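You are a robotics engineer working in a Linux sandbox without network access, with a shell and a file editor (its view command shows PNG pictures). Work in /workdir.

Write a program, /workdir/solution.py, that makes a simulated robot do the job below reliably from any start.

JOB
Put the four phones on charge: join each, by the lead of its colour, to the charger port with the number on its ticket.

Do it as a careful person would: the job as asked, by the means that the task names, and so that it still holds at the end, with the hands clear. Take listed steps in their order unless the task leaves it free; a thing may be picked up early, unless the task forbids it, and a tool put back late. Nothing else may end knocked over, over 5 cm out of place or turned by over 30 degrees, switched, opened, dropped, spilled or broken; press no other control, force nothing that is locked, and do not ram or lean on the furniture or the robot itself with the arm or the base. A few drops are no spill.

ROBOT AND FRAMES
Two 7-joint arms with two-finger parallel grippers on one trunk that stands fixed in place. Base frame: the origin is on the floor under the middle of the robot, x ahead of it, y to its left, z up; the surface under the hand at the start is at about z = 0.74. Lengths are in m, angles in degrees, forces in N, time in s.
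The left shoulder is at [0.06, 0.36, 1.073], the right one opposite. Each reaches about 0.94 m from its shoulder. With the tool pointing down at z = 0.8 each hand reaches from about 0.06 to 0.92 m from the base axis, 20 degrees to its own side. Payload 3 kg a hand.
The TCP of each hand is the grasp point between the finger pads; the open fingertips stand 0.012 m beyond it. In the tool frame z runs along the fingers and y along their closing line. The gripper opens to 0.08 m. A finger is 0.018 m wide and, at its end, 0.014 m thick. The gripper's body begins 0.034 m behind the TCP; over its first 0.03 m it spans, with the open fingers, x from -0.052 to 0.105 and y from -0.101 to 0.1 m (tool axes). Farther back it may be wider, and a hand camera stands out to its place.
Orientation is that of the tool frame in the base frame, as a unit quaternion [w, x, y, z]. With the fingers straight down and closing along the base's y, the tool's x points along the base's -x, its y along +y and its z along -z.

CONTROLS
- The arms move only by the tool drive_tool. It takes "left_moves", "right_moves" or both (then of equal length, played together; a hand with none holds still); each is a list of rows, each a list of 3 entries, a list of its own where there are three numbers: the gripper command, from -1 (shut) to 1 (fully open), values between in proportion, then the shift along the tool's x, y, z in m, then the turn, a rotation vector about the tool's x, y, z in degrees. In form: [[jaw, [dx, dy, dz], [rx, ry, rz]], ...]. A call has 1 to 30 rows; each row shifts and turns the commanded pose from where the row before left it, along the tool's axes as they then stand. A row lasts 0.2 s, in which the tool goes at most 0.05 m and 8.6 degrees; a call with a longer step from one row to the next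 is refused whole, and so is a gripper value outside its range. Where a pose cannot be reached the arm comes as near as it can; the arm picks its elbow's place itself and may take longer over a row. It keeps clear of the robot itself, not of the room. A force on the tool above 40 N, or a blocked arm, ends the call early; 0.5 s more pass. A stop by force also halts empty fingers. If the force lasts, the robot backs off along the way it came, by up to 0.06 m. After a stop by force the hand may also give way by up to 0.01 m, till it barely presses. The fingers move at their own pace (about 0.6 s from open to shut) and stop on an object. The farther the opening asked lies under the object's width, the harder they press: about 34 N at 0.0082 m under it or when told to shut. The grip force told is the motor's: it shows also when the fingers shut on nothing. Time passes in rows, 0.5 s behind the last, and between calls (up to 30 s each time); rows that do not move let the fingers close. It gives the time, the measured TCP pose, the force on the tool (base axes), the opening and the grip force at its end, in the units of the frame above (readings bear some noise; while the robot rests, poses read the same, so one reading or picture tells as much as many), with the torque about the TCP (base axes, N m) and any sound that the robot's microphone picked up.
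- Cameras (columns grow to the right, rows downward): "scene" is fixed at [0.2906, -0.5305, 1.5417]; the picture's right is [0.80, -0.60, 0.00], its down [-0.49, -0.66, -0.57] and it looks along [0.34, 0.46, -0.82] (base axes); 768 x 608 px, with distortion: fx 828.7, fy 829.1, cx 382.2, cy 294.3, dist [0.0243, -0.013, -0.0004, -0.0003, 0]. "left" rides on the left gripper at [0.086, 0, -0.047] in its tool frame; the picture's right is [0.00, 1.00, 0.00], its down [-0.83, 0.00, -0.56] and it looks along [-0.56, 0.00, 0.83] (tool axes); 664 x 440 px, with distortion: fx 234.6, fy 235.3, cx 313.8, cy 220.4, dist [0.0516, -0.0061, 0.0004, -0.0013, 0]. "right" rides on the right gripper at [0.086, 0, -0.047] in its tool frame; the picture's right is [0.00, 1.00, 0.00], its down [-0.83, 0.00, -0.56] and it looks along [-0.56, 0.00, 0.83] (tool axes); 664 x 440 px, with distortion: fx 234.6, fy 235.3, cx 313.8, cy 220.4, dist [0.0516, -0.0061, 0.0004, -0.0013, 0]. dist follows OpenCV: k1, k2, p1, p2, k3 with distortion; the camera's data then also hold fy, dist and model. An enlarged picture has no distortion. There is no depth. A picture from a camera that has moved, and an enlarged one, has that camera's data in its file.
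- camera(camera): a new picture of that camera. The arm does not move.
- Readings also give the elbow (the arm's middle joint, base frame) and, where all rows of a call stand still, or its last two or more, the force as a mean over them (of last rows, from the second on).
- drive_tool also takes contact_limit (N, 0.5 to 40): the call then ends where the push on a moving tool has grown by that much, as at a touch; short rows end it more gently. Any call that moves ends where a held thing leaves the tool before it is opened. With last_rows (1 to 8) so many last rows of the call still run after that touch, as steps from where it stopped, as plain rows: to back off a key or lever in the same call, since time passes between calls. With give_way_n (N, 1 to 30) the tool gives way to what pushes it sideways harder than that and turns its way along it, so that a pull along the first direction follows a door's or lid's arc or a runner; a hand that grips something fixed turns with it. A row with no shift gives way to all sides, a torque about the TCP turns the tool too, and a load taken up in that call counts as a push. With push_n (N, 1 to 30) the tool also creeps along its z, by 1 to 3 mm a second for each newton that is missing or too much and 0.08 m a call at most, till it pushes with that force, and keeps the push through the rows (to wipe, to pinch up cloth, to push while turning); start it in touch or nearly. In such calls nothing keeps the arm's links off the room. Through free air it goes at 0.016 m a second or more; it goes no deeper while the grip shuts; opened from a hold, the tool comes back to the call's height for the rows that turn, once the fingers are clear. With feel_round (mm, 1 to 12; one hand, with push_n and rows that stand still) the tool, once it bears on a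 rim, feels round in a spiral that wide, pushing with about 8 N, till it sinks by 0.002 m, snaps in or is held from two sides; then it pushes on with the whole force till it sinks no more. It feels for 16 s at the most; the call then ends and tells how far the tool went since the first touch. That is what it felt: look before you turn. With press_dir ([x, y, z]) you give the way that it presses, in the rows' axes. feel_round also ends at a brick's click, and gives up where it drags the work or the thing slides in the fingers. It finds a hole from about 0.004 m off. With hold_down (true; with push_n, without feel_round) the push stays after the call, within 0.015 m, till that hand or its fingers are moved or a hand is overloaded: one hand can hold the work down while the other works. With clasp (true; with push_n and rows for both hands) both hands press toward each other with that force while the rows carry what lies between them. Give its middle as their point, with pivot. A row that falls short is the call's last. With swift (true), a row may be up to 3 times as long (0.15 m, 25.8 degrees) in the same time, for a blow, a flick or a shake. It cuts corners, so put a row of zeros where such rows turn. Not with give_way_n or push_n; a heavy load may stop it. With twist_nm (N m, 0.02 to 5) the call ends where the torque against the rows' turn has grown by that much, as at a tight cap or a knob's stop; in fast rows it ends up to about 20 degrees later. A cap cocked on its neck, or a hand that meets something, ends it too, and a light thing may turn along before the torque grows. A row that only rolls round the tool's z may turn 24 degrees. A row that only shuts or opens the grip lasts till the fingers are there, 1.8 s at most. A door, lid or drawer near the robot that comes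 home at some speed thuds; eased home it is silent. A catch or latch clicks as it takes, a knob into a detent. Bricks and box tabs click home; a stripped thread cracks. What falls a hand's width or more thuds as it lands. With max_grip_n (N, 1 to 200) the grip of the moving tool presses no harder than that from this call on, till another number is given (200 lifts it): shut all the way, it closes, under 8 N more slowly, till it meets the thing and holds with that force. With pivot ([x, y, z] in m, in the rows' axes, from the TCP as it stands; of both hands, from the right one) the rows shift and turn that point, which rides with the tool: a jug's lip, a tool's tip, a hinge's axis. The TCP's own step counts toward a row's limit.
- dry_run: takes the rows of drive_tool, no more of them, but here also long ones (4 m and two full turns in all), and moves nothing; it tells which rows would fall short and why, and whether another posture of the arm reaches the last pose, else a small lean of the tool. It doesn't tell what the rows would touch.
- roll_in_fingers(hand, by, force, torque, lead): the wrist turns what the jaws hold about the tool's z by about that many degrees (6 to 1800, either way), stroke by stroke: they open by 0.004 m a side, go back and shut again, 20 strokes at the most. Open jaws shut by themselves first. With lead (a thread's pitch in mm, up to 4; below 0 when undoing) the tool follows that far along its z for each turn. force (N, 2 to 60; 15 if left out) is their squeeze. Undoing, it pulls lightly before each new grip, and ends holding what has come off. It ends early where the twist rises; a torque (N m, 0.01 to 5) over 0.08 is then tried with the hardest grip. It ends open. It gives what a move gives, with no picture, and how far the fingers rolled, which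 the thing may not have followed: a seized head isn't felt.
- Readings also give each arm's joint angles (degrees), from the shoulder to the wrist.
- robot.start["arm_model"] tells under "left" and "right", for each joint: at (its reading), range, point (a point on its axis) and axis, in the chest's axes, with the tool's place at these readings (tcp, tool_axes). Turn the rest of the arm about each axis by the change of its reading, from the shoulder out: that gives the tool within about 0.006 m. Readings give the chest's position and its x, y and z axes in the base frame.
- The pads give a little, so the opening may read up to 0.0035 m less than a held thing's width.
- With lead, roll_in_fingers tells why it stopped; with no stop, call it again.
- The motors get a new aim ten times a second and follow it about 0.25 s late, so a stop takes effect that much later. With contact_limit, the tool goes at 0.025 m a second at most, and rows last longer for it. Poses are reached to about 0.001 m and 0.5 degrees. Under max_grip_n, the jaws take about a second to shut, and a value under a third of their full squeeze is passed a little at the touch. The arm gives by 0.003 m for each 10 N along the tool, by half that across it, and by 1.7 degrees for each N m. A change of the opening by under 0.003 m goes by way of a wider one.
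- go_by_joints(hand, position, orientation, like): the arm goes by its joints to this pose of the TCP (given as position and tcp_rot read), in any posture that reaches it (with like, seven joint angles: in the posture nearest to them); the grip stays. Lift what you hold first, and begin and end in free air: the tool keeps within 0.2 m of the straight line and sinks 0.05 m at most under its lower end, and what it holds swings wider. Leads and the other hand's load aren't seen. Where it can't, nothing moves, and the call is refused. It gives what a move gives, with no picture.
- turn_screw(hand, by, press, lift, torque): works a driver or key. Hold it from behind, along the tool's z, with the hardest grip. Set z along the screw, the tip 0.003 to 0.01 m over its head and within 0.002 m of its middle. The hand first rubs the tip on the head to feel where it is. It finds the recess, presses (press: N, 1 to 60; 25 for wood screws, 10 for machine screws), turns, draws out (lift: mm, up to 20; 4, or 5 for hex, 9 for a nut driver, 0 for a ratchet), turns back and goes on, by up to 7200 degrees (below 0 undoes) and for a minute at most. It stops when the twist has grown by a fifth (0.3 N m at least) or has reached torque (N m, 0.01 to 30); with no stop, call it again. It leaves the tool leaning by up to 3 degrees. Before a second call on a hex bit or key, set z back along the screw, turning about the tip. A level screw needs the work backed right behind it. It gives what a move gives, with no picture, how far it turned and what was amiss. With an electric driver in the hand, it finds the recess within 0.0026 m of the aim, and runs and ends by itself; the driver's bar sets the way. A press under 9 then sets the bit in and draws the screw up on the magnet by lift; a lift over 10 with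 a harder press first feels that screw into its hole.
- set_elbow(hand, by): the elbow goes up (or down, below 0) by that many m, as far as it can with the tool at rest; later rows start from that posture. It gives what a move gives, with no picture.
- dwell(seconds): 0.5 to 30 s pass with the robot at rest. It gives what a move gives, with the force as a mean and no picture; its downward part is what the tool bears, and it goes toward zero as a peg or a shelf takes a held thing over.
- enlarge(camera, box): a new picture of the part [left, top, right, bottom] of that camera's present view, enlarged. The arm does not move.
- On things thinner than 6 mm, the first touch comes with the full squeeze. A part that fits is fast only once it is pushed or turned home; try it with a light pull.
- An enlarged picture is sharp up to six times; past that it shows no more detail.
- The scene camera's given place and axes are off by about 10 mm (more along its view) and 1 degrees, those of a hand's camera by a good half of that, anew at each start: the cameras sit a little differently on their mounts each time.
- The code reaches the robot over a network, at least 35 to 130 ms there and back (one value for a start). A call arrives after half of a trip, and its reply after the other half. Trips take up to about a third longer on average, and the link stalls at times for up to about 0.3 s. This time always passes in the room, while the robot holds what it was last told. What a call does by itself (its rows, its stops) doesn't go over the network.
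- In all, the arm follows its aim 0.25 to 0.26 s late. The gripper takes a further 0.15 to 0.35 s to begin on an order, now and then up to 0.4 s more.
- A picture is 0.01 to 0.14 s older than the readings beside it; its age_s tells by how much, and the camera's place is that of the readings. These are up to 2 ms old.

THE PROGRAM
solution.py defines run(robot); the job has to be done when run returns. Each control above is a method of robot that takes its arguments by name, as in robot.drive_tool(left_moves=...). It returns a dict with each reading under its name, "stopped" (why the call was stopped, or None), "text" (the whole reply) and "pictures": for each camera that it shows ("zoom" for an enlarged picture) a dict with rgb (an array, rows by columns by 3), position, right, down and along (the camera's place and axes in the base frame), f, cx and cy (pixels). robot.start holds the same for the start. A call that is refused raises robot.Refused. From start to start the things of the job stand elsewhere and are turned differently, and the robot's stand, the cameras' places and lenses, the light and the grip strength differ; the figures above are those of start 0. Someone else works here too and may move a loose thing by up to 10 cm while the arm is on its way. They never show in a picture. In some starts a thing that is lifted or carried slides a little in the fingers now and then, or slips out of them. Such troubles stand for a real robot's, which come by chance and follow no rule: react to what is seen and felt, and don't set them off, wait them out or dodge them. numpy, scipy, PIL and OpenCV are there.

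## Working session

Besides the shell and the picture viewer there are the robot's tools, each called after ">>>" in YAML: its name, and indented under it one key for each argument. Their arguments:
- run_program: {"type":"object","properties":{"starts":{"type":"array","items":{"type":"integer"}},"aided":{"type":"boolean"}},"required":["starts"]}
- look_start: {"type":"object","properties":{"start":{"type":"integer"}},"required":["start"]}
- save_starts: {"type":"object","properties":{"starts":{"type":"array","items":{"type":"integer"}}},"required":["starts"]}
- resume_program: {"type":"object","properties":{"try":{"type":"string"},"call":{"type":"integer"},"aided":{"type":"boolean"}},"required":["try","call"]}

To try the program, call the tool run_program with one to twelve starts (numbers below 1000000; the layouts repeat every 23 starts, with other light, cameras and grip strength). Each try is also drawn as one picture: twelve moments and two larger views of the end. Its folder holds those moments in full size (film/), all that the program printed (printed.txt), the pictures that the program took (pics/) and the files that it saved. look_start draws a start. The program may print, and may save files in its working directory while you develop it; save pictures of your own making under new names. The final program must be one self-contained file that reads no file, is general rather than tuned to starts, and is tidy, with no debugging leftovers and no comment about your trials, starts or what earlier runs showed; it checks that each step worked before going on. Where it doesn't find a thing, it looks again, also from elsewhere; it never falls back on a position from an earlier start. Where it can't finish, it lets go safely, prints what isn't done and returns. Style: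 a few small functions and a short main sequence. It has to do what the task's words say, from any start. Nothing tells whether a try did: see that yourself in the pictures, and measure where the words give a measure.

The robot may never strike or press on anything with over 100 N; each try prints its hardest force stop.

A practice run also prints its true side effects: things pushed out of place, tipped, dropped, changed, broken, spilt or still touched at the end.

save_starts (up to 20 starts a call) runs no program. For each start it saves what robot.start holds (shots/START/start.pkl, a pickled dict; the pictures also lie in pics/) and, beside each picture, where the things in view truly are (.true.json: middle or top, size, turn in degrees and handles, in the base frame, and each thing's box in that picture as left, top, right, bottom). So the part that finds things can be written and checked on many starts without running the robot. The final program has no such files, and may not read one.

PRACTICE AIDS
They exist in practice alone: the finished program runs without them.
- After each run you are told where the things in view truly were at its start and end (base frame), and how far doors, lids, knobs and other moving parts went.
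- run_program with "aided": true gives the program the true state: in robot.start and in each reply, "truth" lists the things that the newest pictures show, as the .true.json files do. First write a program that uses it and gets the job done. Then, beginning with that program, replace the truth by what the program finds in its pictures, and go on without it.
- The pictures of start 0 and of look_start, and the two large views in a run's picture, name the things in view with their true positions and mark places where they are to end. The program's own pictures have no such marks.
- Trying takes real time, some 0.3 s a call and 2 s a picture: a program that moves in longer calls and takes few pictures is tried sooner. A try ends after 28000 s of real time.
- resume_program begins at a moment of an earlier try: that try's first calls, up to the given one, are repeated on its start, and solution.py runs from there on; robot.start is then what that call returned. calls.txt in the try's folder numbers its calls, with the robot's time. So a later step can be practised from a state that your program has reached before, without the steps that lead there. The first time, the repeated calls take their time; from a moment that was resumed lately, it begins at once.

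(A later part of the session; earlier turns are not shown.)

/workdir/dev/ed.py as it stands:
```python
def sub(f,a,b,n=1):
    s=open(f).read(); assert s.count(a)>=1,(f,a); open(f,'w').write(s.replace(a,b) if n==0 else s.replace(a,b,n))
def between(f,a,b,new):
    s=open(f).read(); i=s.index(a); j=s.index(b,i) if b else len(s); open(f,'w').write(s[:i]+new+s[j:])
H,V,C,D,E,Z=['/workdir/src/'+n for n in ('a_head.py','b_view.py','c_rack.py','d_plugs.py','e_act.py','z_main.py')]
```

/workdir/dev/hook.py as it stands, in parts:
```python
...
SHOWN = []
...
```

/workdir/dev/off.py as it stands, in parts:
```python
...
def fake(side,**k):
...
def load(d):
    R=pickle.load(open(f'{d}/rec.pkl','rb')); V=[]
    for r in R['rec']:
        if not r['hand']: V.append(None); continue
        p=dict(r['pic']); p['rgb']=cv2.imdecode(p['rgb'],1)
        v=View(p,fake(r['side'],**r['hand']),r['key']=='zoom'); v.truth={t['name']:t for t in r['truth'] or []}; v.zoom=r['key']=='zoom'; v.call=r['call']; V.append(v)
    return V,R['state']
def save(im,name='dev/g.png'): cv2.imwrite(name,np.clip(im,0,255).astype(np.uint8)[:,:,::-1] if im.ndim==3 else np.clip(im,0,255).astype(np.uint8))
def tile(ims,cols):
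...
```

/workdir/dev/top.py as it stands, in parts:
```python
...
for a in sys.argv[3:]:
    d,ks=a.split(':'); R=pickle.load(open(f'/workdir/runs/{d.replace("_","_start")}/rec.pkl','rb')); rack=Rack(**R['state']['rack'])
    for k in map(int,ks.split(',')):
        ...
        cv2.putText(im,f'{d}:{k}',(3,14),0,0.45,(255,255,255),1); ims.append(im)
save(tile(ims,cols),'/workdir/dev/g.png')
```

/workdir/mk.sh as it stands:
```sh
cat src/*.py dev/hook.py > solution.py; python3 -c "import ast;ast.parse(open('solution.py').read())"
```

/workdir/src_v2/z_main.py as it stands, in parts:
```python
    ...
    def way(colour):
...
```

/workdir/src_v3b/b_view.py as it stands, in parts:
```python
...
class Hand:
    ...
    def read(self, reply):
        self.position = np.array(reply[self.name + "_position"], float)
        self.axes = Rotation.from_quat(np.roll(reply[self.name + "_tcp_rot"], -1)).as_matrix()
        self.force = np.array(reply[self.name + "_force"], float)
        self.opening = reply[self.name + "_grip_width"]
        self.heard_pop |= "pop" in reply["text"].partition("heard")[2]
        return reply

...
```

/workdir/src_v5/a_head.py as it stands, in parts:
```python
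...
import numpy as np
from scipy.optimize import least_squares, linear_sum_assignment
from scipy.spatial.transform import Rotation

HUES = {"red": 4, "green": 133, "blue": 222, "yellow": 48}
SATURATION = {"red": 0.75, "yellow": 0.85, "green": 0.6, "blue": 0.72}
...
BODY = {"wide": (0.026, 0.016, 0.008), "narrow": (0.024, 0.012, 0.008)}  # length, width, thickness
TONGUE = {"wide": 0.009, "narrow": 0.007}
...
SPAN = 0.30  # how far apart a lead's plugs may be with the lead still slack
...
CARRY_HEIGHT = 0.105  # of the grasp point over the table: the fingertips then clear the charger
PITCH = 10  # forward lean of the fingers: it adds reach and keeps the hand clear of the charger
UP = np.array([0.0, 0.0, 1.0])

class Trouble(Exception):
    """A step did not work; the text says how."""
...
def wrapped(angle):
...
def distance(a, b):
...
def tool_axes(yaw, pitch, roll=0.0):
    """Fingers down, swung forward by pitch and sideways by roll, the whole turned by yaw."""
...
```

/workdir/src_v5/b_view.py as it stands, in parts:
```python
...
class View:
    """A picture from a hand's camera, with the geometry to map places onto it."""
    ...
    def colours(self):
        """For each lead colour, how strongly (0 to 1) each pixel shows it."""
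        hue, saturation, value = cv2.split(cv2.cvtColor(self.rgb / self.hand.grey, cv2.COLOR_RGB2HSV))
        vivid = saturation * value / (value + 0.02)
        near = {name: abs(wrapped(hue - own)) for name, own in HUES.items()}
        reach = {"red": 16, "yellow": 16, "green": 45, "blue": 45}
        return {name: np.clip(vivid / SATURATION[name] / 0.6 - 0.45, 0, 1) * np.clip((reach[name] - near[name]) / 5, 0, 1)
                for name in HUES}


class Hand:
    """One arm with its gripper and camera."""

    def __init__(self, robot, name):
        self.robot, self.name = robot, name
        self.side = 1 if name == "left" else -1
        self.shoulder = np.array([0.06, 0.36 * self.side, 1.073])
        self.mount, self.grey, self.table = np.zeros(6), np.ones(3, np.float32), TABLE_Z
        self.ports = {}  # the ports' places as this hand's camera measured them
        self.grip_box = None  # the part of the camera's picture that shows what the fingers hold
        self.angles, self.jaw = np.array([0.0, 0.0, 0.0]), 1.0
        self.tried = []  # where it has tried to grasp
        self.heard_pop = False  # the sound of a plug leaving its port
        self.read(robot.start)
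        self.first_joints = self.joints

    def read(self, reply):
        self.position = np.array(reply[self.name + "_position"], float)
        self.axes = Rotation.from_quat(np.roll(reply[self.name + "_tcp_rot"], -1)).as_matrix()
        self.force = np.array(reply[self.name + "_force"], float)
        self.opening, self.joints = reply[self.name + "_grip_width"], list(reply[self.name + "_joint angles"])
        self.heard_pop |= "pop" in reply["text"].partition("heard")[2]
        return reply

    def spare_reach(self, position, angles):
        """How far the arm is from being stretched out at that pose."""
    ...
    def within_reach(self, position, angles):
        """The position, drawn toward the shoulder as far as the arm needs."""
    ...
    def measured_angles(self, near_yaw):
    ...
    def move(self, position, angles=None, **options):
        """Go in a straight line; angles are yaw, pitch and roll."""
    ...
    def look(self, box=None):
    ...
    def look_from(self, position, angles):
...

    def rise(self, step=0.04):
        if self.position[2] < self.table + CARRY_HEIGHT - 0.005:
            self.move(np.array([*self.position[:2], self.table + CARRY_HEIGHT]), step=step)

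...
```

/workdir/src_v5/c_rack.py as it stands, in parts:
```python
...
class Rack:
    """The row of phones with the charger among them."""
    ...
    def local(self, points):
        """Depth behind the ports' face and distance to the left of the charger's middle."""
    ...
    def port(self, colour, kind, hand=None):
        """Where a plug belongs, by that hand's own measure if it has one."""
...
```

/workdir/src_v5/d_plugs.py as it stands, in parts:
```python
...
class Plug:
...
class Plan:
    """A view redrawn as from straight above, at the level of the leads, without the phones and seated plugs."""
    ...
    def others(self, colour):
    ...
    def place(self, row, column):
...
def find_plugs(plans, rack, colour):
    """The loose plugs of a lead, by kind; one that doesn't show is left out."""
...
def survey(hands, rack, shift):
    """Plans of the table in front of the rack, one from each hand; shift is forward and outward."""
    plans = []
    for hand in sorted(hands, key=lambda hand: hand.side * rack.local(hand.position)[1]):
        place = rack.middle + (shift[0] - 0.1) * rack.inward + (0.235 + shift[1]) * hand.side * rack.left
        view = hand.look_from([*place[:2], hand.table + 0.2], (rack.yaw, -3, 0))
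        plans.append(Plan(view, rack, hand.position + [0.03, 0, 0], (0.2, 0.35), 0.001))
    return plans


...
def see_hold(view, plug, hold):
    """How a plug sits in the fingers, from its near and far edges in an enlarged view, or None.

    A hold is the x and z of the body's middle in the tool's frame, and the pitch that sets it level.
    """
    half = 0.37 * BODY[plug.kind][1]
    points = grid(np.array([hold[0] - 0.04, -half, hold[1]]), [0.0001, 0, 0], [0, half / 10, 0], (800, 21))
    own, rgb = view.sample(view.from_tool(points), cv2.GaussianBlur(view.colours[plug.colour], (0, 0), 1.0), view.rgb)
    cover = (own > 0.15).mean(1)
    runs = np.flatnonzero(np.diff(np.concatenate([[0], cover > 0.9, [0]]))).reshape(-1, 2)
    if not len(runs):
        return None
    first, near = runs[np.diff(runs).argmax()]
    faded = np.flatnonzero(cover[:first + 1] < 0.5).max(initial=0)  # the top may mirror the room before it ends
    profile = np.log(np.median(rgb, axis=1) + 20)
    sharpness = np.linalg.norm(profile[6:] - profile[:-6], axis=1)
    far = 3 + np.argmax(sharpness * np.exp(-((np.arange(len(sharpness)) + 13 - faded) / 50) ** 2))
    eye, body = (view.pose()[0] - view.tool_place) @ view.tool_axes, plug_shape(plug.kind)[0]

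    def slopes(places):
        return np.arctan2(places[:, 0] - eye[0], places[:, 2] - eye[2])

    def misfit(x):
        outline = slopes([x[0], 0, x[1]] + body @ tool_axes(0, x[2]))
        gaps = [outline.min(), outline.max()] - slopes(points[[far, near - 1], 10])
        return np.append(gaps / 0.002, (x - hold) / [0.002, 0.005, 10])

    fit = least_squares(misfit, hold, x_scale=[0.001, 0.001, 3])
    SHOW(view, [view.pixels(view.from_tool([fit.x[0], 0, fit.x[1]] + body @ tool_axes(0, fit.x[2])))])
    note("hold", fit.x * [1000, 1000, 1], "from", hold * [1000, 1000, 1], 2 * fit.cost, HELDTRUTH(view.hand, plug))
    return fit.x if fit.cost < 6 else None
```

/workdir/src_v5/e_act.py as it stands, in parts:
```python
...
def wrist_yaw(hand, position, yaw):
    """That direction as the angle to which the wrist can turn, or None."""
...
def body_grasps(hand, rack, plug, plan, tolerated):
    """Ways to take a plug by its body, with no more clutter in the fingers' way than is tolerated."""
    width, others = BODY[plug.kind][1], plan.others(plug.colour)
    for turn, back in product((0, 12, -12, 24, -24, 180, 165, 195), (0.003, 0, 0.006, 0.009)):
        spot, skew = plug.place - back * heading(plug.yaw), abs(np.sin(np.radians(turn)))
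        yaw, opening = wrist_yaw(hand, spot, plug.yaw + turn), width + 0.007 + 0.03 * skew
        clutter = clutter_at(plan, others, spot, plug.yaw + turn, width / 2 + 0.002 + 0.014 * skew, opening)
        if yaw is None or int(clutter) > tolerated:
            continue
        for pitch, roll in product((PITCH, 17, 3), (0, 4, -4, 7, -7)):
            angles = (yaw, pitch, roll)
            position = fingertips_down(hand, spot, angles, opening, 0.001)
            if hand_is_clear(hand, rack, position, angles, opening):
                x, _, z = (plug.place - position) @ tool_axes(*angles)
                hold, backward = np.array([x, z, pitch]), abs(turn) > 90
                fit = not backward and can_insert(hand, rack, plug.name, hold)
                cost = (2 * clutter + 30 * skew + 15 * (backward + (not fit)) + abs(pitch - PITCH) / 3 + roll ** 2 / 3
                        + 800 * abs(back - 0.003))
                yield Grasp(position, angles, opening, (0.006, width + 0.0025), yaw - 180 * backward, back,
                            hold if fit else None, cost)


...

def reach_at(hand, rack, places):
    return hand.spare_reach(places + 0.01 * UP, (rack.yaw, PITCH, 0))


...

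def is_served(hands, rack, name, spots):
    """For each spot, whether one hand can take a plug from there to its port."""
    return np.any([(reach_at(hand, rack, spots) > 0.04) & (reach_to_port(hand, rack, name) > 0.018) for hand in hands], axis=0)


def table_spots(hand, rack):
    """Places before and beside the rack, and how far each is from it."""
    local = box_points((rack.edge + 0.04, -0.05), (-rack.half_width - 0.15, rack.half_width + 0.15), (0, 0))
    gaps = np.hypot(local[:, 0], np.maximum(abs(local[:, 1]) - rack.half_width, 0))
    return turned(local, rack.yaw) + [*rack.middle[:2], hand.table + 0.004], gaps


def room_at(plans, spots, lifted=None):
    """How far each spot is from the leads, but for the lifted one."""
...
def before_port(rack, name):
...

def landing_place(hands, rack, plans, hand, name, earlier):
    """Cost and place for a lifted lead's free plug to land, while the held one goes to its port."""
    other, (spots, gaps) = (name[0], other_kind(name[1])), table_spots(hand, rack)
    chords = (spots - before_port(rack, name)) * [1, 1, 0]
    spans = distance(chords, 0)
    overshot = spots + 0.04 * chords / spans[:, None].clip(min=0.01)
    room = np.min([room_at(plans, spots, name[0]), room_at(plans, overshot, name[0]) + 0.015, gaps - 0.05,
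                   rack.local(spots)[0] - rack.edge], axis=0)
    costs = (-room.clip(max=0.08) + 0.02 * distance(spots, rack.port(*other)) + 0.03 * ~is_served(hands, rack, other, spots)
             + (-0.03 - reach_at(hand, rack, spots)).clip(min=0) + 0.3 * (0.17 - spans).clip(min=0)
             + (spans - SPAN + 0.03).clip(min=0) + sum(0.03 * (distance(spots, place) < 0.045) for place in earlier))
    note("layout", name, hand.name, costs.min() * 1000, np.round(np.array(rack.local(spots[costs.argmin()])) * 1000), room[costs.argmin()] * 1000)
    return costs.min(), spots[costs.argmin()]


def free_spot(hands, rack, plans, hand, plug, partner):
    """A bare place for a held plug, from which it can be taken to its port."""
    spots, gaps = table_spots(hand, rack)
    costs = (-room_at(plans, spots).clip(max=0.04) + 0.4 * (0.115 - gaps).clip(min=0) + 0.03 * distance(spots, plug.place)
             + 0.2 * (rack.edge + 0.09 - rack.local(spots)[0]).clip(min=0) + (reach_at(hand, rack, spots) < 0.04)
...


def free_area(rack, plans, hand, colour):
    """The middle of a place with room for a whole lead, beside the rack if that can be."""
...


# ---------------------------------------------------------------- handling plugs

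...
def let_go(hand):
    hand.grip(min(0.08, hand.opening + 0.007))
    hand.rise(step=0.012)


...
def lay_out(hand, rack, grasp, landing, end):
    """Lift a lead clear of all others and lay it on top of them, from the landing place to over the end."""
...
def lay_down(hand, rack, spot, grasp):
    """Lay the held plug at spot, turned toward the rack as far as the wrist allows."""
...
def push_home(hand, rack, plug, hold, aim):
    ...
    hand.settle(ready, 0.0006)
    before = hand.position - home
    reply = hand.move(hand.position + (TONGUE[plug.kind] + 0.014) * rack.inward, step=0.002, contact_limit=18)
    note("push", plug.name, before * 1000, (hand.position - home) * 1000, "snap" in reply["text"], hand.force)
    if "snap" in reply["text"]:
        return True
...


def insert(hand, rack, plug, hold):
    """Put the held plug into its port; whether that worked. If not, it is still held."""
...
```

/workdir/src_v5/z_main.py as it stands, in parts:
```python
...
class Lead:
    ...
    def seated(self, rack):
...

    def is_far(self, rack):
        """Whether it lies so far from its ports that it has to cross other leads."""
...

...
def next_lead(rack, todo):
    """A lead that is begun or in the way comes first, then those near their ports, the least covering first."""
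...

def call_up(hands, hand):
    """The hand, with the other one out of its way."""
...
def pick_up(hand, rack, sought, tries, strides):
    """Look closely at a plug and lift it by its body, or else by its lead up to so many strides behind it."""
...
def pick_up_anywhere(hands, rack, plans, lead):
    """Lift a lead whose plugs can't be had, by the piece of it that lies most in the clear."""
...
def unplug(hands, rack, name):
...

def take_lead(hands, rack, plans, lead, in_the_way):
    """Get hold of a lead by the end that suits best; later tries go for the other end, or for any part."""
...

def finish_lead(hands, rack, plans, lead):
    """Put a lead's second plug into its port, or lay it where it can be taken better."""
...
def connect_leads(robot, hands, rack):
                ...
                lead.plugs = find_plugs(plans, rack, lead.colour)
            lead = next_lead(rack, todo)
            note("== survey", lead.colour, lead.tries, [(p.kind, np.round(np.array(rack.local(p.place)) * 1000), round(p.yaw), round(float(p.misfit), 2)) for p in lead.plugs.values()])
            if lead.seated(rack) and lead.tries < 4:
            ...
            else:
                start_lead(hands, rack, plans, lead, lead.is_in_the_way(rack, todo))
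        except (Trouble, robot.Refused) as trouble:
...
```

```bash
cd /workdir && grep -h "\] rack" runs/01[4-8]*/log.txt | awk '{print $5,$6,$7,$8,$9}' | sort -u | cut -c1-50 | awk '{printf "%s | ", $0}'; echo; cat > dev/t24.py <<'EOF'
exec(open('/workdir/dev/off.py').read())
L,R=fake('left'),fake('right')
for cy in (-.15,-.14,-.12,-.10,-.06,0,.06):
    out=[]
    for h,rel in ((L,.054),(L,.018),(R,.018),(R,-.018),(R,-.054),(L,.143),(R,-.143)):
        p=np.array([0.76-0.018,cy+rel,0.796]); out.append('/'.join(f'{1000*h.spare_reach(p,(0,k,0)):.0f}' for k in (10,17,24)))
    p=np.array([0.76-0.09,cy+0.27,0.754])
    print(cy,out,'R at lane',[round(1000*R.spare_reach(p,(0,k,0))) for k in (10,17)])
EOF
python dev/t24.py
```

```text
[ 0.7592 -0.0899 0.7861] 0.009405 | [ 0.7593 -0.0401 0.7859] -0.06215 | [ 0.7594 -0.0402 0.7861] -0.04301 | [ 0.7594 -0.0899 0.7859] -0.03518 | [ 0.7594 -0.0901 0.786 ] | [ 0.7595 -0.0401 0.7864] -0.08128 | [ 0.7595 -0.0402 0.7859] -0.02605 | [ 0.7595 -0.0405 0.7862] -0.01312 | [ 0.7596 -0.04 0.7861] -0.059 | [ 0.7596 -0.0403 0.786 ] | [ 0.7596 -0.0899 0.7856] -0.06331 | [ 0.7597 -0.0401 0.7863] -0.00253 | [ 0.7597 -0.0402 0.7862] -0.06974 | [ 0.7597 -0.0403 0.7862] -0.05597 | [ 0.7598 -0.0398 0.7862] 0.008193 | [ 0.7599 -0.0399 0.7859] -0.007456 | [ 0.7599 -0.0401 0.7863] -0.02076 | [ 0.7599 -0.0402 0.786 ] | 
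-0.15 ['10/27/41', '-11/5/19', '114/133/148', '125/144/159', '134/153/168', '57/74/89', '149/168/184'] R at lane [46, 60]
-0.14 ['16/32/46', '-5/11/25', '111/129/144', '122/141/156', '132/151/166', '62/79/94', '148/167/182'] R at lane [40, 54]
-0.12 ['27/44/58', '7/23/37', '104/122/137', '116/134/150', '127/145/161', '71/89/104', '146/164/180'] R at lane [27, 41]
-0.1 ['38/54/69', '18/35/49', '96/114/129', '110/128/143', '121/140/155', '80/98/113', '142/161/176'] R at lane [14, 27]
-0.06 ['58/75/90', '40/57/71', '80/97/112', '95/113/128', '108/126/141', '97/115/130', '134/153/168'] R at lane [-14, 0]
0 ['85/103/118', '69/87/101', '52/69/83', '69/87/101', '85/103/118', '118/136/151', '118/136/151'] R at lane [-56, -43]
0.06 ['108/126/141', '95/113/128', '20/37/51', '40/57/71', '58/75/90', '134/153/168', '97/115/130'] R at lane [-101, -88]
```

```bash
cd /workdir && grep -h "\] hold" runs/01[678]*/log.txt | python -c "
import sys,re
import numpy as np
rows=[]
for l in sys.stdin:
    n=[float(x) for x in re.findall(r'-?\d+\.?\d*(?:e-?\d+)?',l.split('hold',1)[1])]
    rows.append(n[:12]+[np.nan]*(12-len(n[:12])))
r=np.array(rows); print(len(r))
np.set_printoptions(suppress=True,precision=1,linewidth=150)
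print(np.round(np.percentile(r[:,6],[50,75,90,95]),2))
print(r[r[:,6]>0.8])
"; ls runs/018_start3/fit_0[45]*
```

```text
113
[0.1 0.3 2.5 6. ]
[[ -2.4  11.2  16.3  -1.9  16.   17.    1.   -2.    0.6  11.8  57.  180. ]
 [ -4.1   1.5  13.1  -3.2  10.9  10.    3.8  -3.   -0.1   4.9  35.    0. ]
 [ -9.4  11.6  28.9  -8.8  14.1  17.    2.2  -7.9  -0.1  10.9  45.    0. ]
 [ -3.7   6.2  11.7  -3.2  10.9  10.    1.   -3.5  -0.3   6.8  63.    2. ]
 [ -2.8  11.8   0.3  -3.2  10.9  10.    1.   -2.9   0.4  11.8  73.    0. ]
 [ -3.6   8.7  19.1  -3.2  11.1  10.    1.1  -2.3  -0.1   8.5  51.    0. ]
 [ -3.5   4.1  -0.5  -3.1  11.1  10.    3.1  -4.9   0.    5.7  67.  180. ]
 [ -3.7   7.8  17.8  -3.2  11.1  10.    1.1  -4.1  -0.3   9.3  53.    0. ]
 [ -7.3   8.6  25.3  -3.2  11.1  10.   10.3  -3.2   0.2  10.   62.    0. ]
 [ -9.6   9.6  25.3  -7.3   8.6  25.3   8.3  -3.4  -0.1  10.7  62.    0. ]
 [-12.6  12.8  30.7  -9.6   9.6  25.3   7.4  -3.4   0.4  11.   61.    0. ]
 [-12.9  13.   30.7 -12.6  12.8  30.7  23.9  -3.   -0.2  11.   60.    0. ]
 [-13.8  13.7  30.6 -12.6  12.8  30.7  23.2  -2.6  -0.   11.   59.    0. ]
 [-13.   13.   30.7 -12.6  12.8  30.7  23.5  -2.7   0.2  11.3  59.    0. ]
 [ -3.5   8.   23.3  -2.9  11.1  10.    2.2  -5.2  -0.   13.7  66.    0. ]
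 [ -4.4   8.3  25.3  -4.   10.   10.    2.5  -0.7  -0.5  10.9  68.    0. ]
 [ -3.5  11.3   4.3  -4.4   8.3  25.3   5.1  -0.7   0.5  10.8  69.    0. ]
 [ -1.    3.9  22.5  -0.2  10.6  10.    3.5  -8.    0.1   7.5  45.    1. ]
 [ -3.8   7.4  30.1  -3.2  11.1  10.    4.7  -2.4   0.4  11.2  63.  180. ]]
runs/018_start3/fit_042.jpg
runs/018_start3/fit_046.jpg
runs/018_start3/fit_047.jpg
runs/018_start3/fit_048.jpg
runs/018_start3/fit_049.jpg
runs/018_start3/fit_050.jpg
runs/018_start3/fit_054.jpg
runs/018_start3/fit_055.jpg
runs/018_start3/fit_056.jpg
runs/018_start3/fit_057.jpg
runs/018_start3/fit_058.jpg
runs/018_start3/fit_059.jpg
```

```bash
cd /workdir && cat > dev/t25.py <<'EOF'
# all zoom pictures with logged holds: refit offline, compare with truth
exec(open('/workdir/dev/off.py').read())
import re
bad=[];errs=[]
_n=note
def note(*a): LAST[:]=a
LAST=[]
for d in sorted(sum([glob.glob(f'/workdir/runs/{p}_start*') for p in sys.argv[1:]],[])):
    R=pickle.load(open(d+'/rec.pkl','rb'))
    prior=None
    for l in open(d+'/log.txt'):
        if '] grasp' in l: prior=None
        if '] hold' not in l: continue
        k=int(re.search(r' p(\d+)\]',l).group(1)); n=[float(x) for x in re.findall(r'-?\d+\.?\d*(?:e-?\d+)?',l.split('hold',1)[1])]
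        if prior is None: prior=np.array(n[3:6])/[1000,1000,1]
        r=R['rec'][k-1]; p=dict(r['pic']); p['rgb']=cv2.imdecode(p['rgb'],1); v=View(p,fake(r['side'],**r['hand']),True)
        T=[t for t in r['truth'] or [] if t['name'].endswith('plug')]
        if not T: continue
        t=min(T,key=lambda t:distance(t['centre'],v.tool_place)); kind,colour,_=t['name'].split()
        if distance(t['centre'],v.tool_place)>0.03: continue
        SHOWN.clear(); x=see_hold(v,Plug(colour,kind,None,0),prior)
        true=(np.array(t['centre'])-v.tool_place)@v.tool_axes; tp=72-t['tilt']
        f=LAST[1]/[1000,1000,1]
        # error at the tongue's tip, in height, when set level by the measured hold
        L=BODY[kind][0]/2+TONGUE[kind]
        A=tool_axes(0,f[2]); e=A@(true*[1,0,1]-[f[0],0,f[1]]); tip=e[2]-L*np.sin(np.radians(tp-f[2]))
        errs.append((tip*1000,f[2]-tp,LAST[4],x is None))
        if abs(tip)>0.0018 or abs(f[2]-tp)>7 or x is None:
            im=cv2.resize(SHOWN[-1],(330,220)); cv2.putText(im,f'{d[-11:]} {k} {tip*1000:.1f} {f[2]:.0f}/{tp} c{LAST[4]:.1f}',(2,12),0,.42,(255,255,255),1); bad.append(im)
e=np.array(errs); ok=e[:,3]==0
print(len(e),'rejected',(~ok).sum(),'tip',np.round(np.percentile(e[ok,0],[0,5,25,50,75,95,100]),1),'pitch',np.round(np.percentile(e[ok,1],[0,5,50,95,100]),1),'bad',len(bad))
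if bad: save(tile(bad[:20],5),'/workdir/dev/g.png')
EOF
python dev/t25.py 016 017 018
```

```text
113 rejected 5 tip [-11.9  -3.2  -0.7  -0.2   0.3   1.2   3. ] pitch [-23.9  -5.2   0.2  10.9  21.7] bad 18
```

View /workdir/dev/g.png

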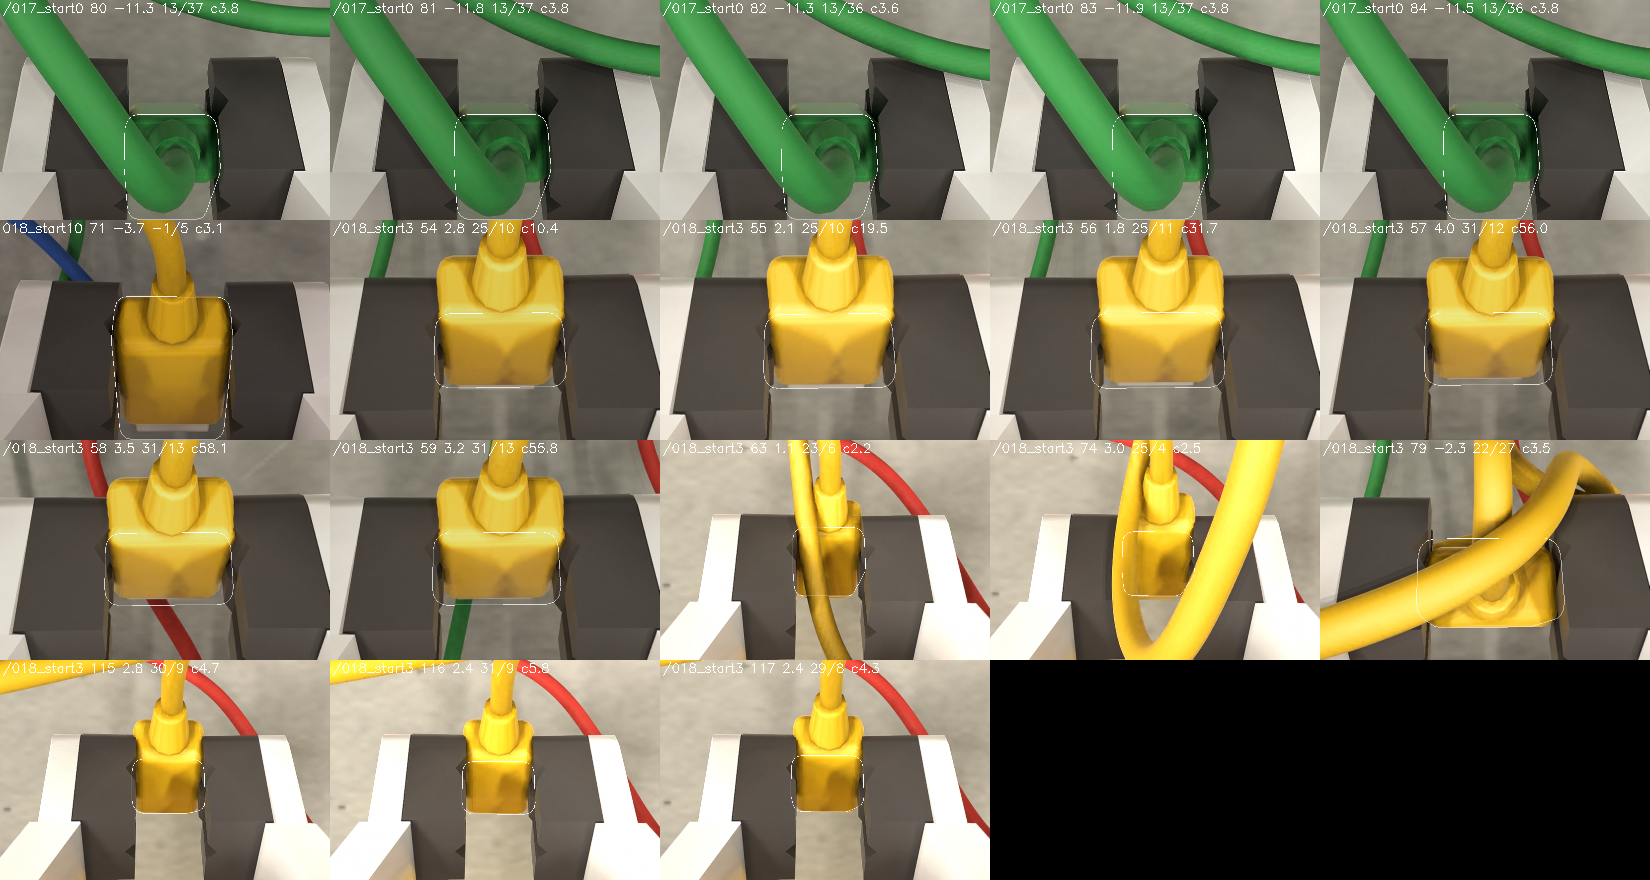

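```bash
cd /workdir && cat > dev/t26.py <<'EOF'
exec(open('/workdir/dev/off.py').read())
R=pickle.load(open('runs/018_start3/rec.pkl','rb'))
for k,col in ((54,140),(115,145)):
    r=R['rec'][k-1]; p=dict(r['pic']); p['rgb']=cv2.imdecode(p['rgb'],1); v=View(p,fake(r['side'],**r['hand']),True)
    s=v.rgb.shape[0]/220; hsv=cv2.cvtColor(v.rgb/v.hand.grey,cv2.COLOR_RGB2HSV)
    print(v.hand.grey)
    for y in range(40,130,8): 
        a,b=int(y*s),int(col*s); print(y,v.rgb[a,b].astype(int),np.round(hsv[a,b],2),round(float(v.colours['yellow'][a,b]),2))
EOF
python dev/t26.py
```

```text
[141.7793 134.9688 120.6875]
40 [141 104  20] [43.79  0.83  0.99] 1.0
48 [163 120  16] [44.63  0.88  1.15] 1.0
56 [158 117  17] [44.74  0.87  1.11] 1.0
64 [169 125  18] [44.7   0.87  1.19] 1.0
72 [211 162  30] [46.06  0.83  1.49] 1.0
80 [220 178  50] [47.72  0.73  1.55] 0.97
88 [223 210 105] [58.55  0.45  1.57] 0.42
96 [224 216 113] [61.85  0.41  1.6 ] 0.15
104 [222 198  76] [53.67  0.6   1.57] 0.71
112 [210 163  43] [45.41  0.76  1.48] 1.0
120 [186 141  40] [43.65  0.75  1.31] 0.99
128 [181 136  40] [42.92  0.74  1.28] 0.98
[176.6289 168.3062 150.2266]
40 [194 185 164] [66.71  0.01  1.1 ] 0.0
48 [201 190 169] [18.11  0.01  1.14] 0.0
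56 [196 186 165] [35.95  0.01  1.11] 0.0
64 [234 177  33] [45.17  0.83  1.32] 1.0
72 [224 170  29] [45.59  0.85  1.27] 1.0
80 [249 189  32] [45.62  0.85  1.41] 1.0
88 [253 205  38] [49.09  0.82  1.43] 1.0
96 [255 226  72] [53.72  0.67  1.44] 0.84
104 [201 150  22] [45.07  0.87  1.14] 1.0
112 [190 140  20] [44.48  0.88  1.08] 1.0
120 [177 127  17] [43.29  0.89  1.  ] 1.0
128 [177 126  18] [42.76  0.88  1.  ] 1.0
```

```bash
cd /workdir && python - <<'EOF'
exec(open('dev/ed.py').read())
sub(H,'HUES = {"red": 4, "green": 133, "blue": 222, "yellow": 48}','HUES = {"red": (-12, 20), "green": (88, 178), "blue": (177, 267), "yellow": (32, 76)}  # from, to')
between(V,'        near = {name: abs','\n\nclass Hand','''        inside = {name: (high - low) / 2 - abs(wrapped(hue - (low + high) / 2)) for name, (low, high) in HUES.items()}
        return {name: np.clip(vivid / SATURATION[name] / 0.6 - 0.45, 0, 1) * np.clip(inside[name] / 5, 0, 1) for name in HUES}
''')
sub(D,'    cover = (own > 0.15).mean(1)\n','    cover = grey_closing((own > 0.15).mean(1), 25)  # closed over a gleam on the near edge\n')
sub(H,'from scipy.optimize','from scipy.ndimage import grey_closing\nfrom scipy.optimize')
sub(D,'return fit.x if fit.cost < 6 else None','return fit.x if fit.cost < 2.5 else None')
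EOF
python dev/t25.py 016 017 018
```

```text
113 rejected 1 tip [-11.9  -6.   -0.7  -0.3   0.2   0.7   1.2] pitch [-23.9 -13.2  -0.    1.9   2.7] bad 10
```

View /workdir/dev/g.png

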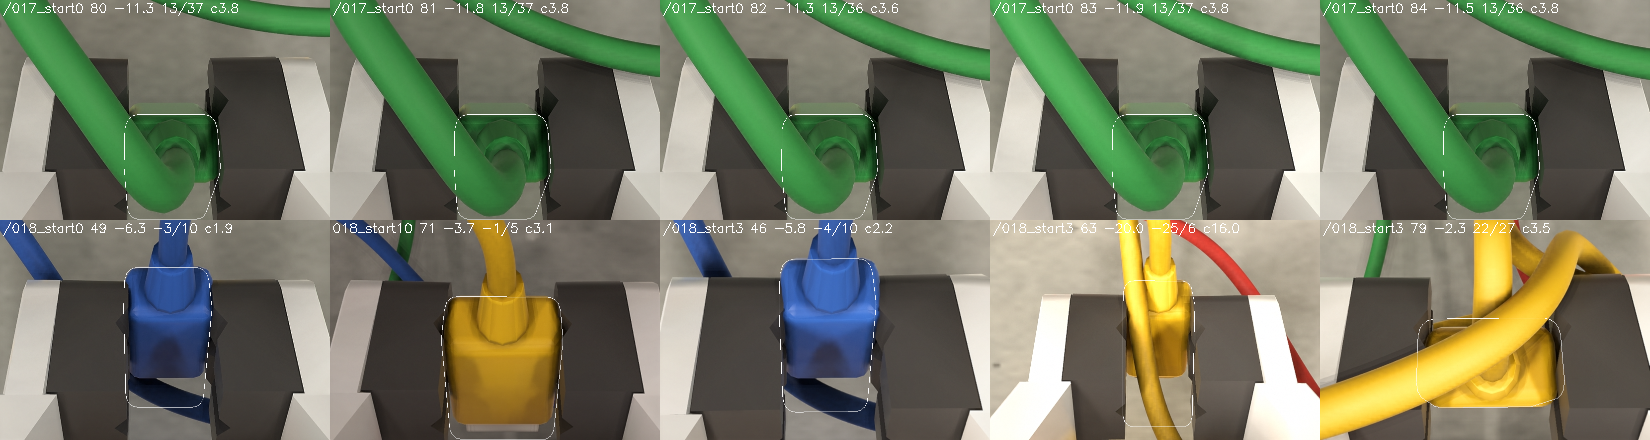

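```bash
cd /workdir && python - <<'EOF'
exec(open('dev/ed.py').read())
sub(D,'    cover = grey_closing((own > 0.15).mean(1), 25)  # closed over a gleam on the near edge\n','    cover = (own > 0.15).mean(1)\n')
sub(H,'from scipy.ndimage import grey_closing\n','')
EOF
python dev/t25.py 016 017 018; python - <<'EOF'
exec(open('/workdir/dev/ed.py').read())
sub(D,'''    first, near = runs[np.diff(runs).argmax()]
''','''    first, near = runs[np.diff(runs).argmax()]
    for start, end in runs[runs[:, 0] > first]:
        near = end if start - near < 20 else near  # a gleam may part the top from the rear
''')
EOF
python dev/t25.py 016 017 018
```

```text
113 rejected 0 tip [-11.9  -2.9  -0.7  -0.3   0.2   0.7   1.2] pitch [-23.9  -4.9   0.    1.9   3. ] bad 8
113 rejected 0 tip [-11.9  -2.9  -0.7  -0.3   0.2   0.7   1.2] pitch [-23.9  -4.9   0.    1.9   3. ] bad 8
```

```bash
cd /workdir && python - <<'EOF'
exec(open('dev/ed.py').read())
# arms
sub(H,'UP = np.array','''LANE = 0.16  # width of table that a lead takes up when it is laid aside
EASY_JOINTS = [0, 20, 0, 110, 0, 50, 0]  # the arm's posture with the elbow straight up
UP = np.array''')
sub(V,'        self.first_joints = self.joints\n','')
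sub(V,'self.opening, self.joints = reply[self.name + "_grip_width"], list(reply[self.name + "_joint angles"])','self.opening = reply[self.name + "_grip_width"]')
between(V,'    def rise(self',None,'''    def rise(self, height=CARRY_HEIGHT, step=0.04):
        if self.position[2] < self.table + height - 0.005:
            self.move(np.array([*self.position[:2], self.table + height]), step=step)

    def swing(self, position, angles):
        """Go to a pose high over the table by the joints, which unwinds the shoulder on the way."""
        if distance(position, self.position) < 0.01:
            return
        self.rise(0.19)
        turn = np.roll(Rotation.from_matrix(tool_axes(*angles)).as_quat(), 1)
        try:
            self.read(self.robot.go_by_joints(hand=self.name, position=position.tolist(), orientation=turn.tolist(), like=EASY_JOINTS))
        except self.robot.Refused as refusal:
            note("REFUSED", refusal)
        self.angles = self.measured_angles(angles[0] if distance(position, self.position) < 0.02 else self.angles[0])
        if distance(position, self.position) >= 0.02:
            self.move(position, angles)

    def park(self):
        """Go out of the other arm's way."""
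        self.swing(np.array([0.6, 0.54 * self.side, 0.96]), (0, 0, 0))

''')
sub(D,'''        view = hand.look_from([*place[:2], hand.table + 0.2], (rack.yaw, -3, 0))
        plans.append(Plan(view, rack,''','''        angles = (rack.yaw, -3, 0)
        hand.swing(hand.within_reach([*place[:2], hand.table + 0.2], angles), angles)
        plans.append(Plan(hand.look(), rack,''')
# grasps and places
sub(E,'product((PITCH, 17, 3), (0, 4, -4, 7, -7))','product((PITCH, 17, 3, STEEP), (0, 4, -4, 7, -7))')
sub(H,'''PITCH = 10  # forward lean of the fingers: it adds reach and keeps the hand clear of the charger''','''PITCH, STEEP = 10, 24  # usual and greatest forward lean of the fingers: it adds reach and clears the charger''')
between(E,'def reach_at(','def is_served','''def reach_at(hand, rack, places, pitch=PITCH):
    return hand.spare_reach(places + 0.01 * UP, (rack.yaw, pitch, 0))


def reach_to_port(hand, rack, name):
    return reach_at(hand, rack, rack.port(*name) - 0.018 * rack.inward, STEEP)


''')
sub(E,'(-rack.half_width - 0.15, rack.half_width + 0.15), (0, 0))','(-rack.half_width - LANE, rack.half_width + LANE), (0, 0))')
between(E,'def landing_place(','def free_spot','''def landing_place(hands, rack, plans, hand, colour, earlier):
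    """A bare place near its port for a lead's narrow plug to land, while the wide one is taken to the charger."""
    narrow, start, (spots, gaps) = (colour, "narrow"), before_port(rack, (colour, "wide")), table_spots(hand, rack)
    chords = (spots - start) * [1, 1, 0]
    spans, onward = distance(chords, 0), chords @ rack.left * np.sign((rack.port(*narrow) - start) @ rack.left)
    overshot = spots + 0.04 * chords / spans[:, None].clip(min=0.01)
    room = np.min([room_at(plans, spots, colour), room_at(plans, overshot, colour) + 0.015, gaps - 0.05,
                   rack.local(spots)[0] - rack.edge], axis=0)
    costs = (-room.clip(max=0.08) + 0.02 * distance(spots, rack.port(*narrow)) + 0.03 * ~is_served(hands, rack, narrow, spots)
             + (-0.03 - reach_at(hand, rack, spots)).clip(min=0) + (0.1 - onward).clip(min=0) + 0.3 * (0.17 - spans).clip(min=0)
             + (spans - SPAN + 0.03).clip(min=0) + sum(0.03 * (distance(spots, place) < 0.045) for place in earlier))
    note("layout", narrow, hand.name, costs.min() * 1000, np.round(np.array(rack.local(spots[costs.argmin()])) * 1000), room[costs.argmin()] * 1000)
    return spots[costs.argmin()]


''')
between(E,'def free_area(','# ---------------------------------------------------------------- handling','''def free_area(hands, rack, plans, hand, colour, lane):
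    """The middle of a place with room for a whole lead, about as far to the left as lane."""
    spots = table_spots(hand, rack)[0]
    depth, left = rack.local(spots)
    costs = (-room_at(plans, spots, colour).clip(max=0.09) + 0.2 * abs(left - lane) + abs(depth - rack.edge - 0.11)
             + (reach_at(hand, rack, spots) < 0.04) + 0.05 * ~is_served(hands, rack, (colour, "wide"), spots))
    note("lay aside", np.round(np.array(rack.local(spots[costs.argmin()])) * 1000))
    return spots[costs.argmin()]


''')
between(Z,'    def is_far(','def call_up','''    def ports(self, rack):
        """How far to the left its ports are."""
        return np.array([rack.local(rack.port(self.colour, kind))[1] for kind in BODY])

    def places(self, rack):
        """How far to the left its loose plugs lie."""
        return np.array([rack.local(plug.place)[1] for plug in self.plugs.values()])


def next_step(rack, todo):
    """The lead to work on and, if it is to make room for others, the lane in which it is to wait.

    Leads are plugged in from the middle outward, so that each finds bare table before its ports.
    """
    order = sorted(todo, key=lambda lead: (lead.rounds // 12, not lead.seated(rack), abs(lead.ports(rack)).sum()))

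    def is_in_the_way(lead):
        ports = [left for earlier in order[:order.index(lead)] for left in earlier.ports(rack)]
        return lead.put_aside < 3 and ports and any(min(ports) - 0.06 < left < max(ports) + 0.06 for left in lead.places(rack))

    loose = sorted((lead for lead in todo if lead.plugs and not lead.seated(rack)), key=lambda lead: lead.places(rack).mean())
    split = np.clip(sum(lead.places(rack).mean() < 0 for lead in loose), len(loose) - 2, 2)
    for side, row in ((1, loose[split:]), (-1, loose[:split][::-1])):  # each row from the middle outward
        if not order[0].seated(rack) and any(map(is_in_the_way, row)):
            if len(row) == 2 and row[1].put_aside < 3 and min(side * row[1].places(rack)) < rack.half_width + LANE / 2:
                return row[1], side * (rack.half_width + LANE)
            return row[0], side * rack.half_width
    return order[0], None


def hand_for(hands, rack, plug, lane=None):
    """The hand that best takes a plug to its port or to a lane, or else the one that best reaches the plug."""
    def ease(hand):
        awkward = wrist_yaw(hand, plug.place, plug.yaw) is None
        goal = (reach_to_port(hand, rack, plug.name) if lane is None
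                else reach_at(hand, rack, rack.middle - 0.1 * rack.inward + lane * rack.left))
        both = min(goal, reach_at(hand, rack, plug.place))
        return (1, both - 0.1 * awkward) if both > 0.018 else (0, reach_at(hand, rack, plug.place))

    return max(hands, key=ease)


''')
between(Z,'def take_lead(','def finish_lead','''def take_lead(hands, rack, plans, lead, lane):
    """Get hold of a lead: by the wide plug to plug it in, else rather by the narrow one; then by whatever can be had."""
    def merit(plug):
        if lane is None:
            return plug.kind == "wide"
        return min(room_at(plans, plug.place[None], lead.colour)[0], 0.03) + 0.008 * (plug.kind == "narrow")

    if lead.seated(rack):
        return unplug(hands, rack, lead.seated(rack)[0])
    if lead.tries % 5 == 4 or not lead.plugs and lead.tries > 1:
        return pick_up_anywhere(hands, rack, plans, lead)
    if not lead.plugs:
        raise Trouble(f"no {lead.colour} plug is to be seen")
    plug = sorted(lead.plugs.values(), key=merit, reverse=True)[lead.tries % 5 // 2 % len(lead.plugs)]
    return pick_up(call_up(hands, hand_for(hands, rack, plug, lane)), rack, plug, lead.tries, 40)


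def start_lead(hands, rack, plans, lead, lane):
    """Lift a lead clear of all others. Its wide plug goes into the charger, or else the lead is laid aside."""
    hand, plug, grasp = take_lead(hands, rack, plans, lead, lane)
    lead.tries = -1
    if lane is not None or plug.kind != "wide" or grasp.hold is None:
        lead.put_aside += 1
        middle = free_area(hands, rack, plans, hand, lead.colour, rack.local(plug.place)[1] if lane is None else lane)
        to_partner = (0.035 if plug.kind == "narrow" else -0.035) * rack.left
        lay_out(hand, rack, grasp, middle + to_partner + 0.04 * rack.inward, middle - to_partner)
        return lay_down(hand, rack, middle - to_partner, grasp)
    lead.landings.append(landing_place(hands, rack, plans, hand, lead.colour, lead.landings))
    lay_out(hand, rack, grasp, lead.landings[-1], before_port(rack, plug.name))
    if not insert(hand, rack, plug, grasp.hold):
        lay_down(hand, rack, free_spot(hands, rack, plans, hand, plug, lead.landings[-1]), grasp)


''')
sub(Z,'            lead = next_lead(rack, todo)\n','            lead, lane = next_step(rack, todo)\n')
sub(Z,'start_lead(hands, rack, plans, lead, lead.is_in_the_way(rack, todo))','start_lead(hands, rack, plans, lead, lane)')
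sub(E,'hand.rise(step=0.012)','hand.rise(step=0.012)')
sub(E,'''    before = hand.position - home
''','')
sub(E,'before * 1000, (hand.position - home)','(hand.position - home)')
EOF
grep -n "joints\|other_kind" src/*.py | cut -c1-140; sh mk.sh
cat > dev/t20.py <<'EOF'
exec(open('/workdir/dev/off.py').read())
def load1(R,k):
    r=R['rec'][k-1]; p=dict(r['pic']); p['rgb']=cv2.imdecode(p['rgb'],1)
    return View(p,fake(r['side'],**r['hand']),r['key']=='zoom')
for a in sys.argv[1:]:
    d,k,done=a.split(':'); k=int(k); R=pickle.load(open(f'/workdir/runs/{d.replace("_","_start")}/rec.pkl','rb')); S=R['state']
    rack=Rack(**S['rack']); rack.seated={(c,kk) for c in HUES if c[0] in done for kk in BODY}
    vs=sorted([load1(R,k-1),load1(R,k)],key=lambda v:-v.hand.side); hands=[v.hand for v in vs]
    for h,p in zip(hands,S['ports']): h.ports=p
    plans=[Plan(v,rack,v.hand.position+[0.03,0,0],(0.2,0.35),0.001) for v in vs]
    leads=[Lead(c,find_plugs(plans,rack,c)) for c in HUES if c[0] not in done]
    l,lane=next_step(rack,leads)
    print(a,'centre',rack.middle[1].round(3),'next',l.colour,lane,[(l.colour,np.round(l.places(rack),2)) for l in leads])
    h=hand_for(hands,rack,list(l.plugs.values())[0],lane)
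    if lane is None: landing_place(hands,rack,plans,h,l.colour,[])
    else: free_area(hands,rack,plans,h,l.colour,lane)
EOF
python dev/t20.py 018_0:21: 018_0:27: 018_1:30: 018_3:24: 018_10:27: 018_0:43:rg
```

```text
src/a_head.py:61:def other_kind(kind):
src/b_view.py:155:        """Go to a pose high over the table by the joints, which unwinds the shoulder on the way."""
src/b_view.py:161:            self.read(self.robot.go_by_joints(hand=self.name, position=position.tolist(), orientation=turn.tolist(), like=
018_0:21: centre -0.04 next blue 0.4618936082852316 [('red', array([0.15, 0.11])), ('green', array([-0.05, -0.09])), ('blue', array([0.33, 0.28])), ('yellow', array([-0.22, -0.27]))]
lay aside [-106. 462.]
018_0:27: centre -0.04 next red 0.30189360828523165 [('red', array([0.15, 0.11])), ('green', array([-0.05, -0.09])), ('blue', array([0.48, 0.41])), ('yellow', array([-0.44, -0.47]))]
lay aside [-106. 303.]
018_1:30: centre -0.09 next red 0.3019104355674096 [('red', array([0.21, 0.06])), ('green', array([-0.09, -0.16])), ('blue', array([0.45, 0.44])), ('yellow', array([-0.43, -0.46]))]
lay aside [-106. 273.]
018_3:24: centre -0.04 next red 0.30226326072740056 [('red', array([0.06, 0.02])), ('green', array([-0.06, -0.11])), ('blue', array([0.48, 0.42])), ('yellow', array([-0.35, -0.4 ]))]
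lay aside [-106. 303.]
018_10:27: centre -0.04 next red 0.3023744568622415 [('red', array([0.11, 0.06])), ('green', array([-0.14, -0.2 ])), ('blue', array([0.48, 0.42])), ('yellow', array([-0.43, -0.47]))]
lay aside [-106. 303.]
018_0:43:rg centre -0.04 next yellow None [('blue', array([0.48, 0.41])), ('yellow', array([-0.44, -0.47]))]
layout ('yellow', 'narrow') right -74.46 [-134. 204.] 77.54
```

```bash
cd /workdir && python - <<'EOF'
exec(open('dev/ed.py').read())
between(H,'def other_kind','def box_points','')
EOF
sh mk.sh
```

```text
(no output)
```

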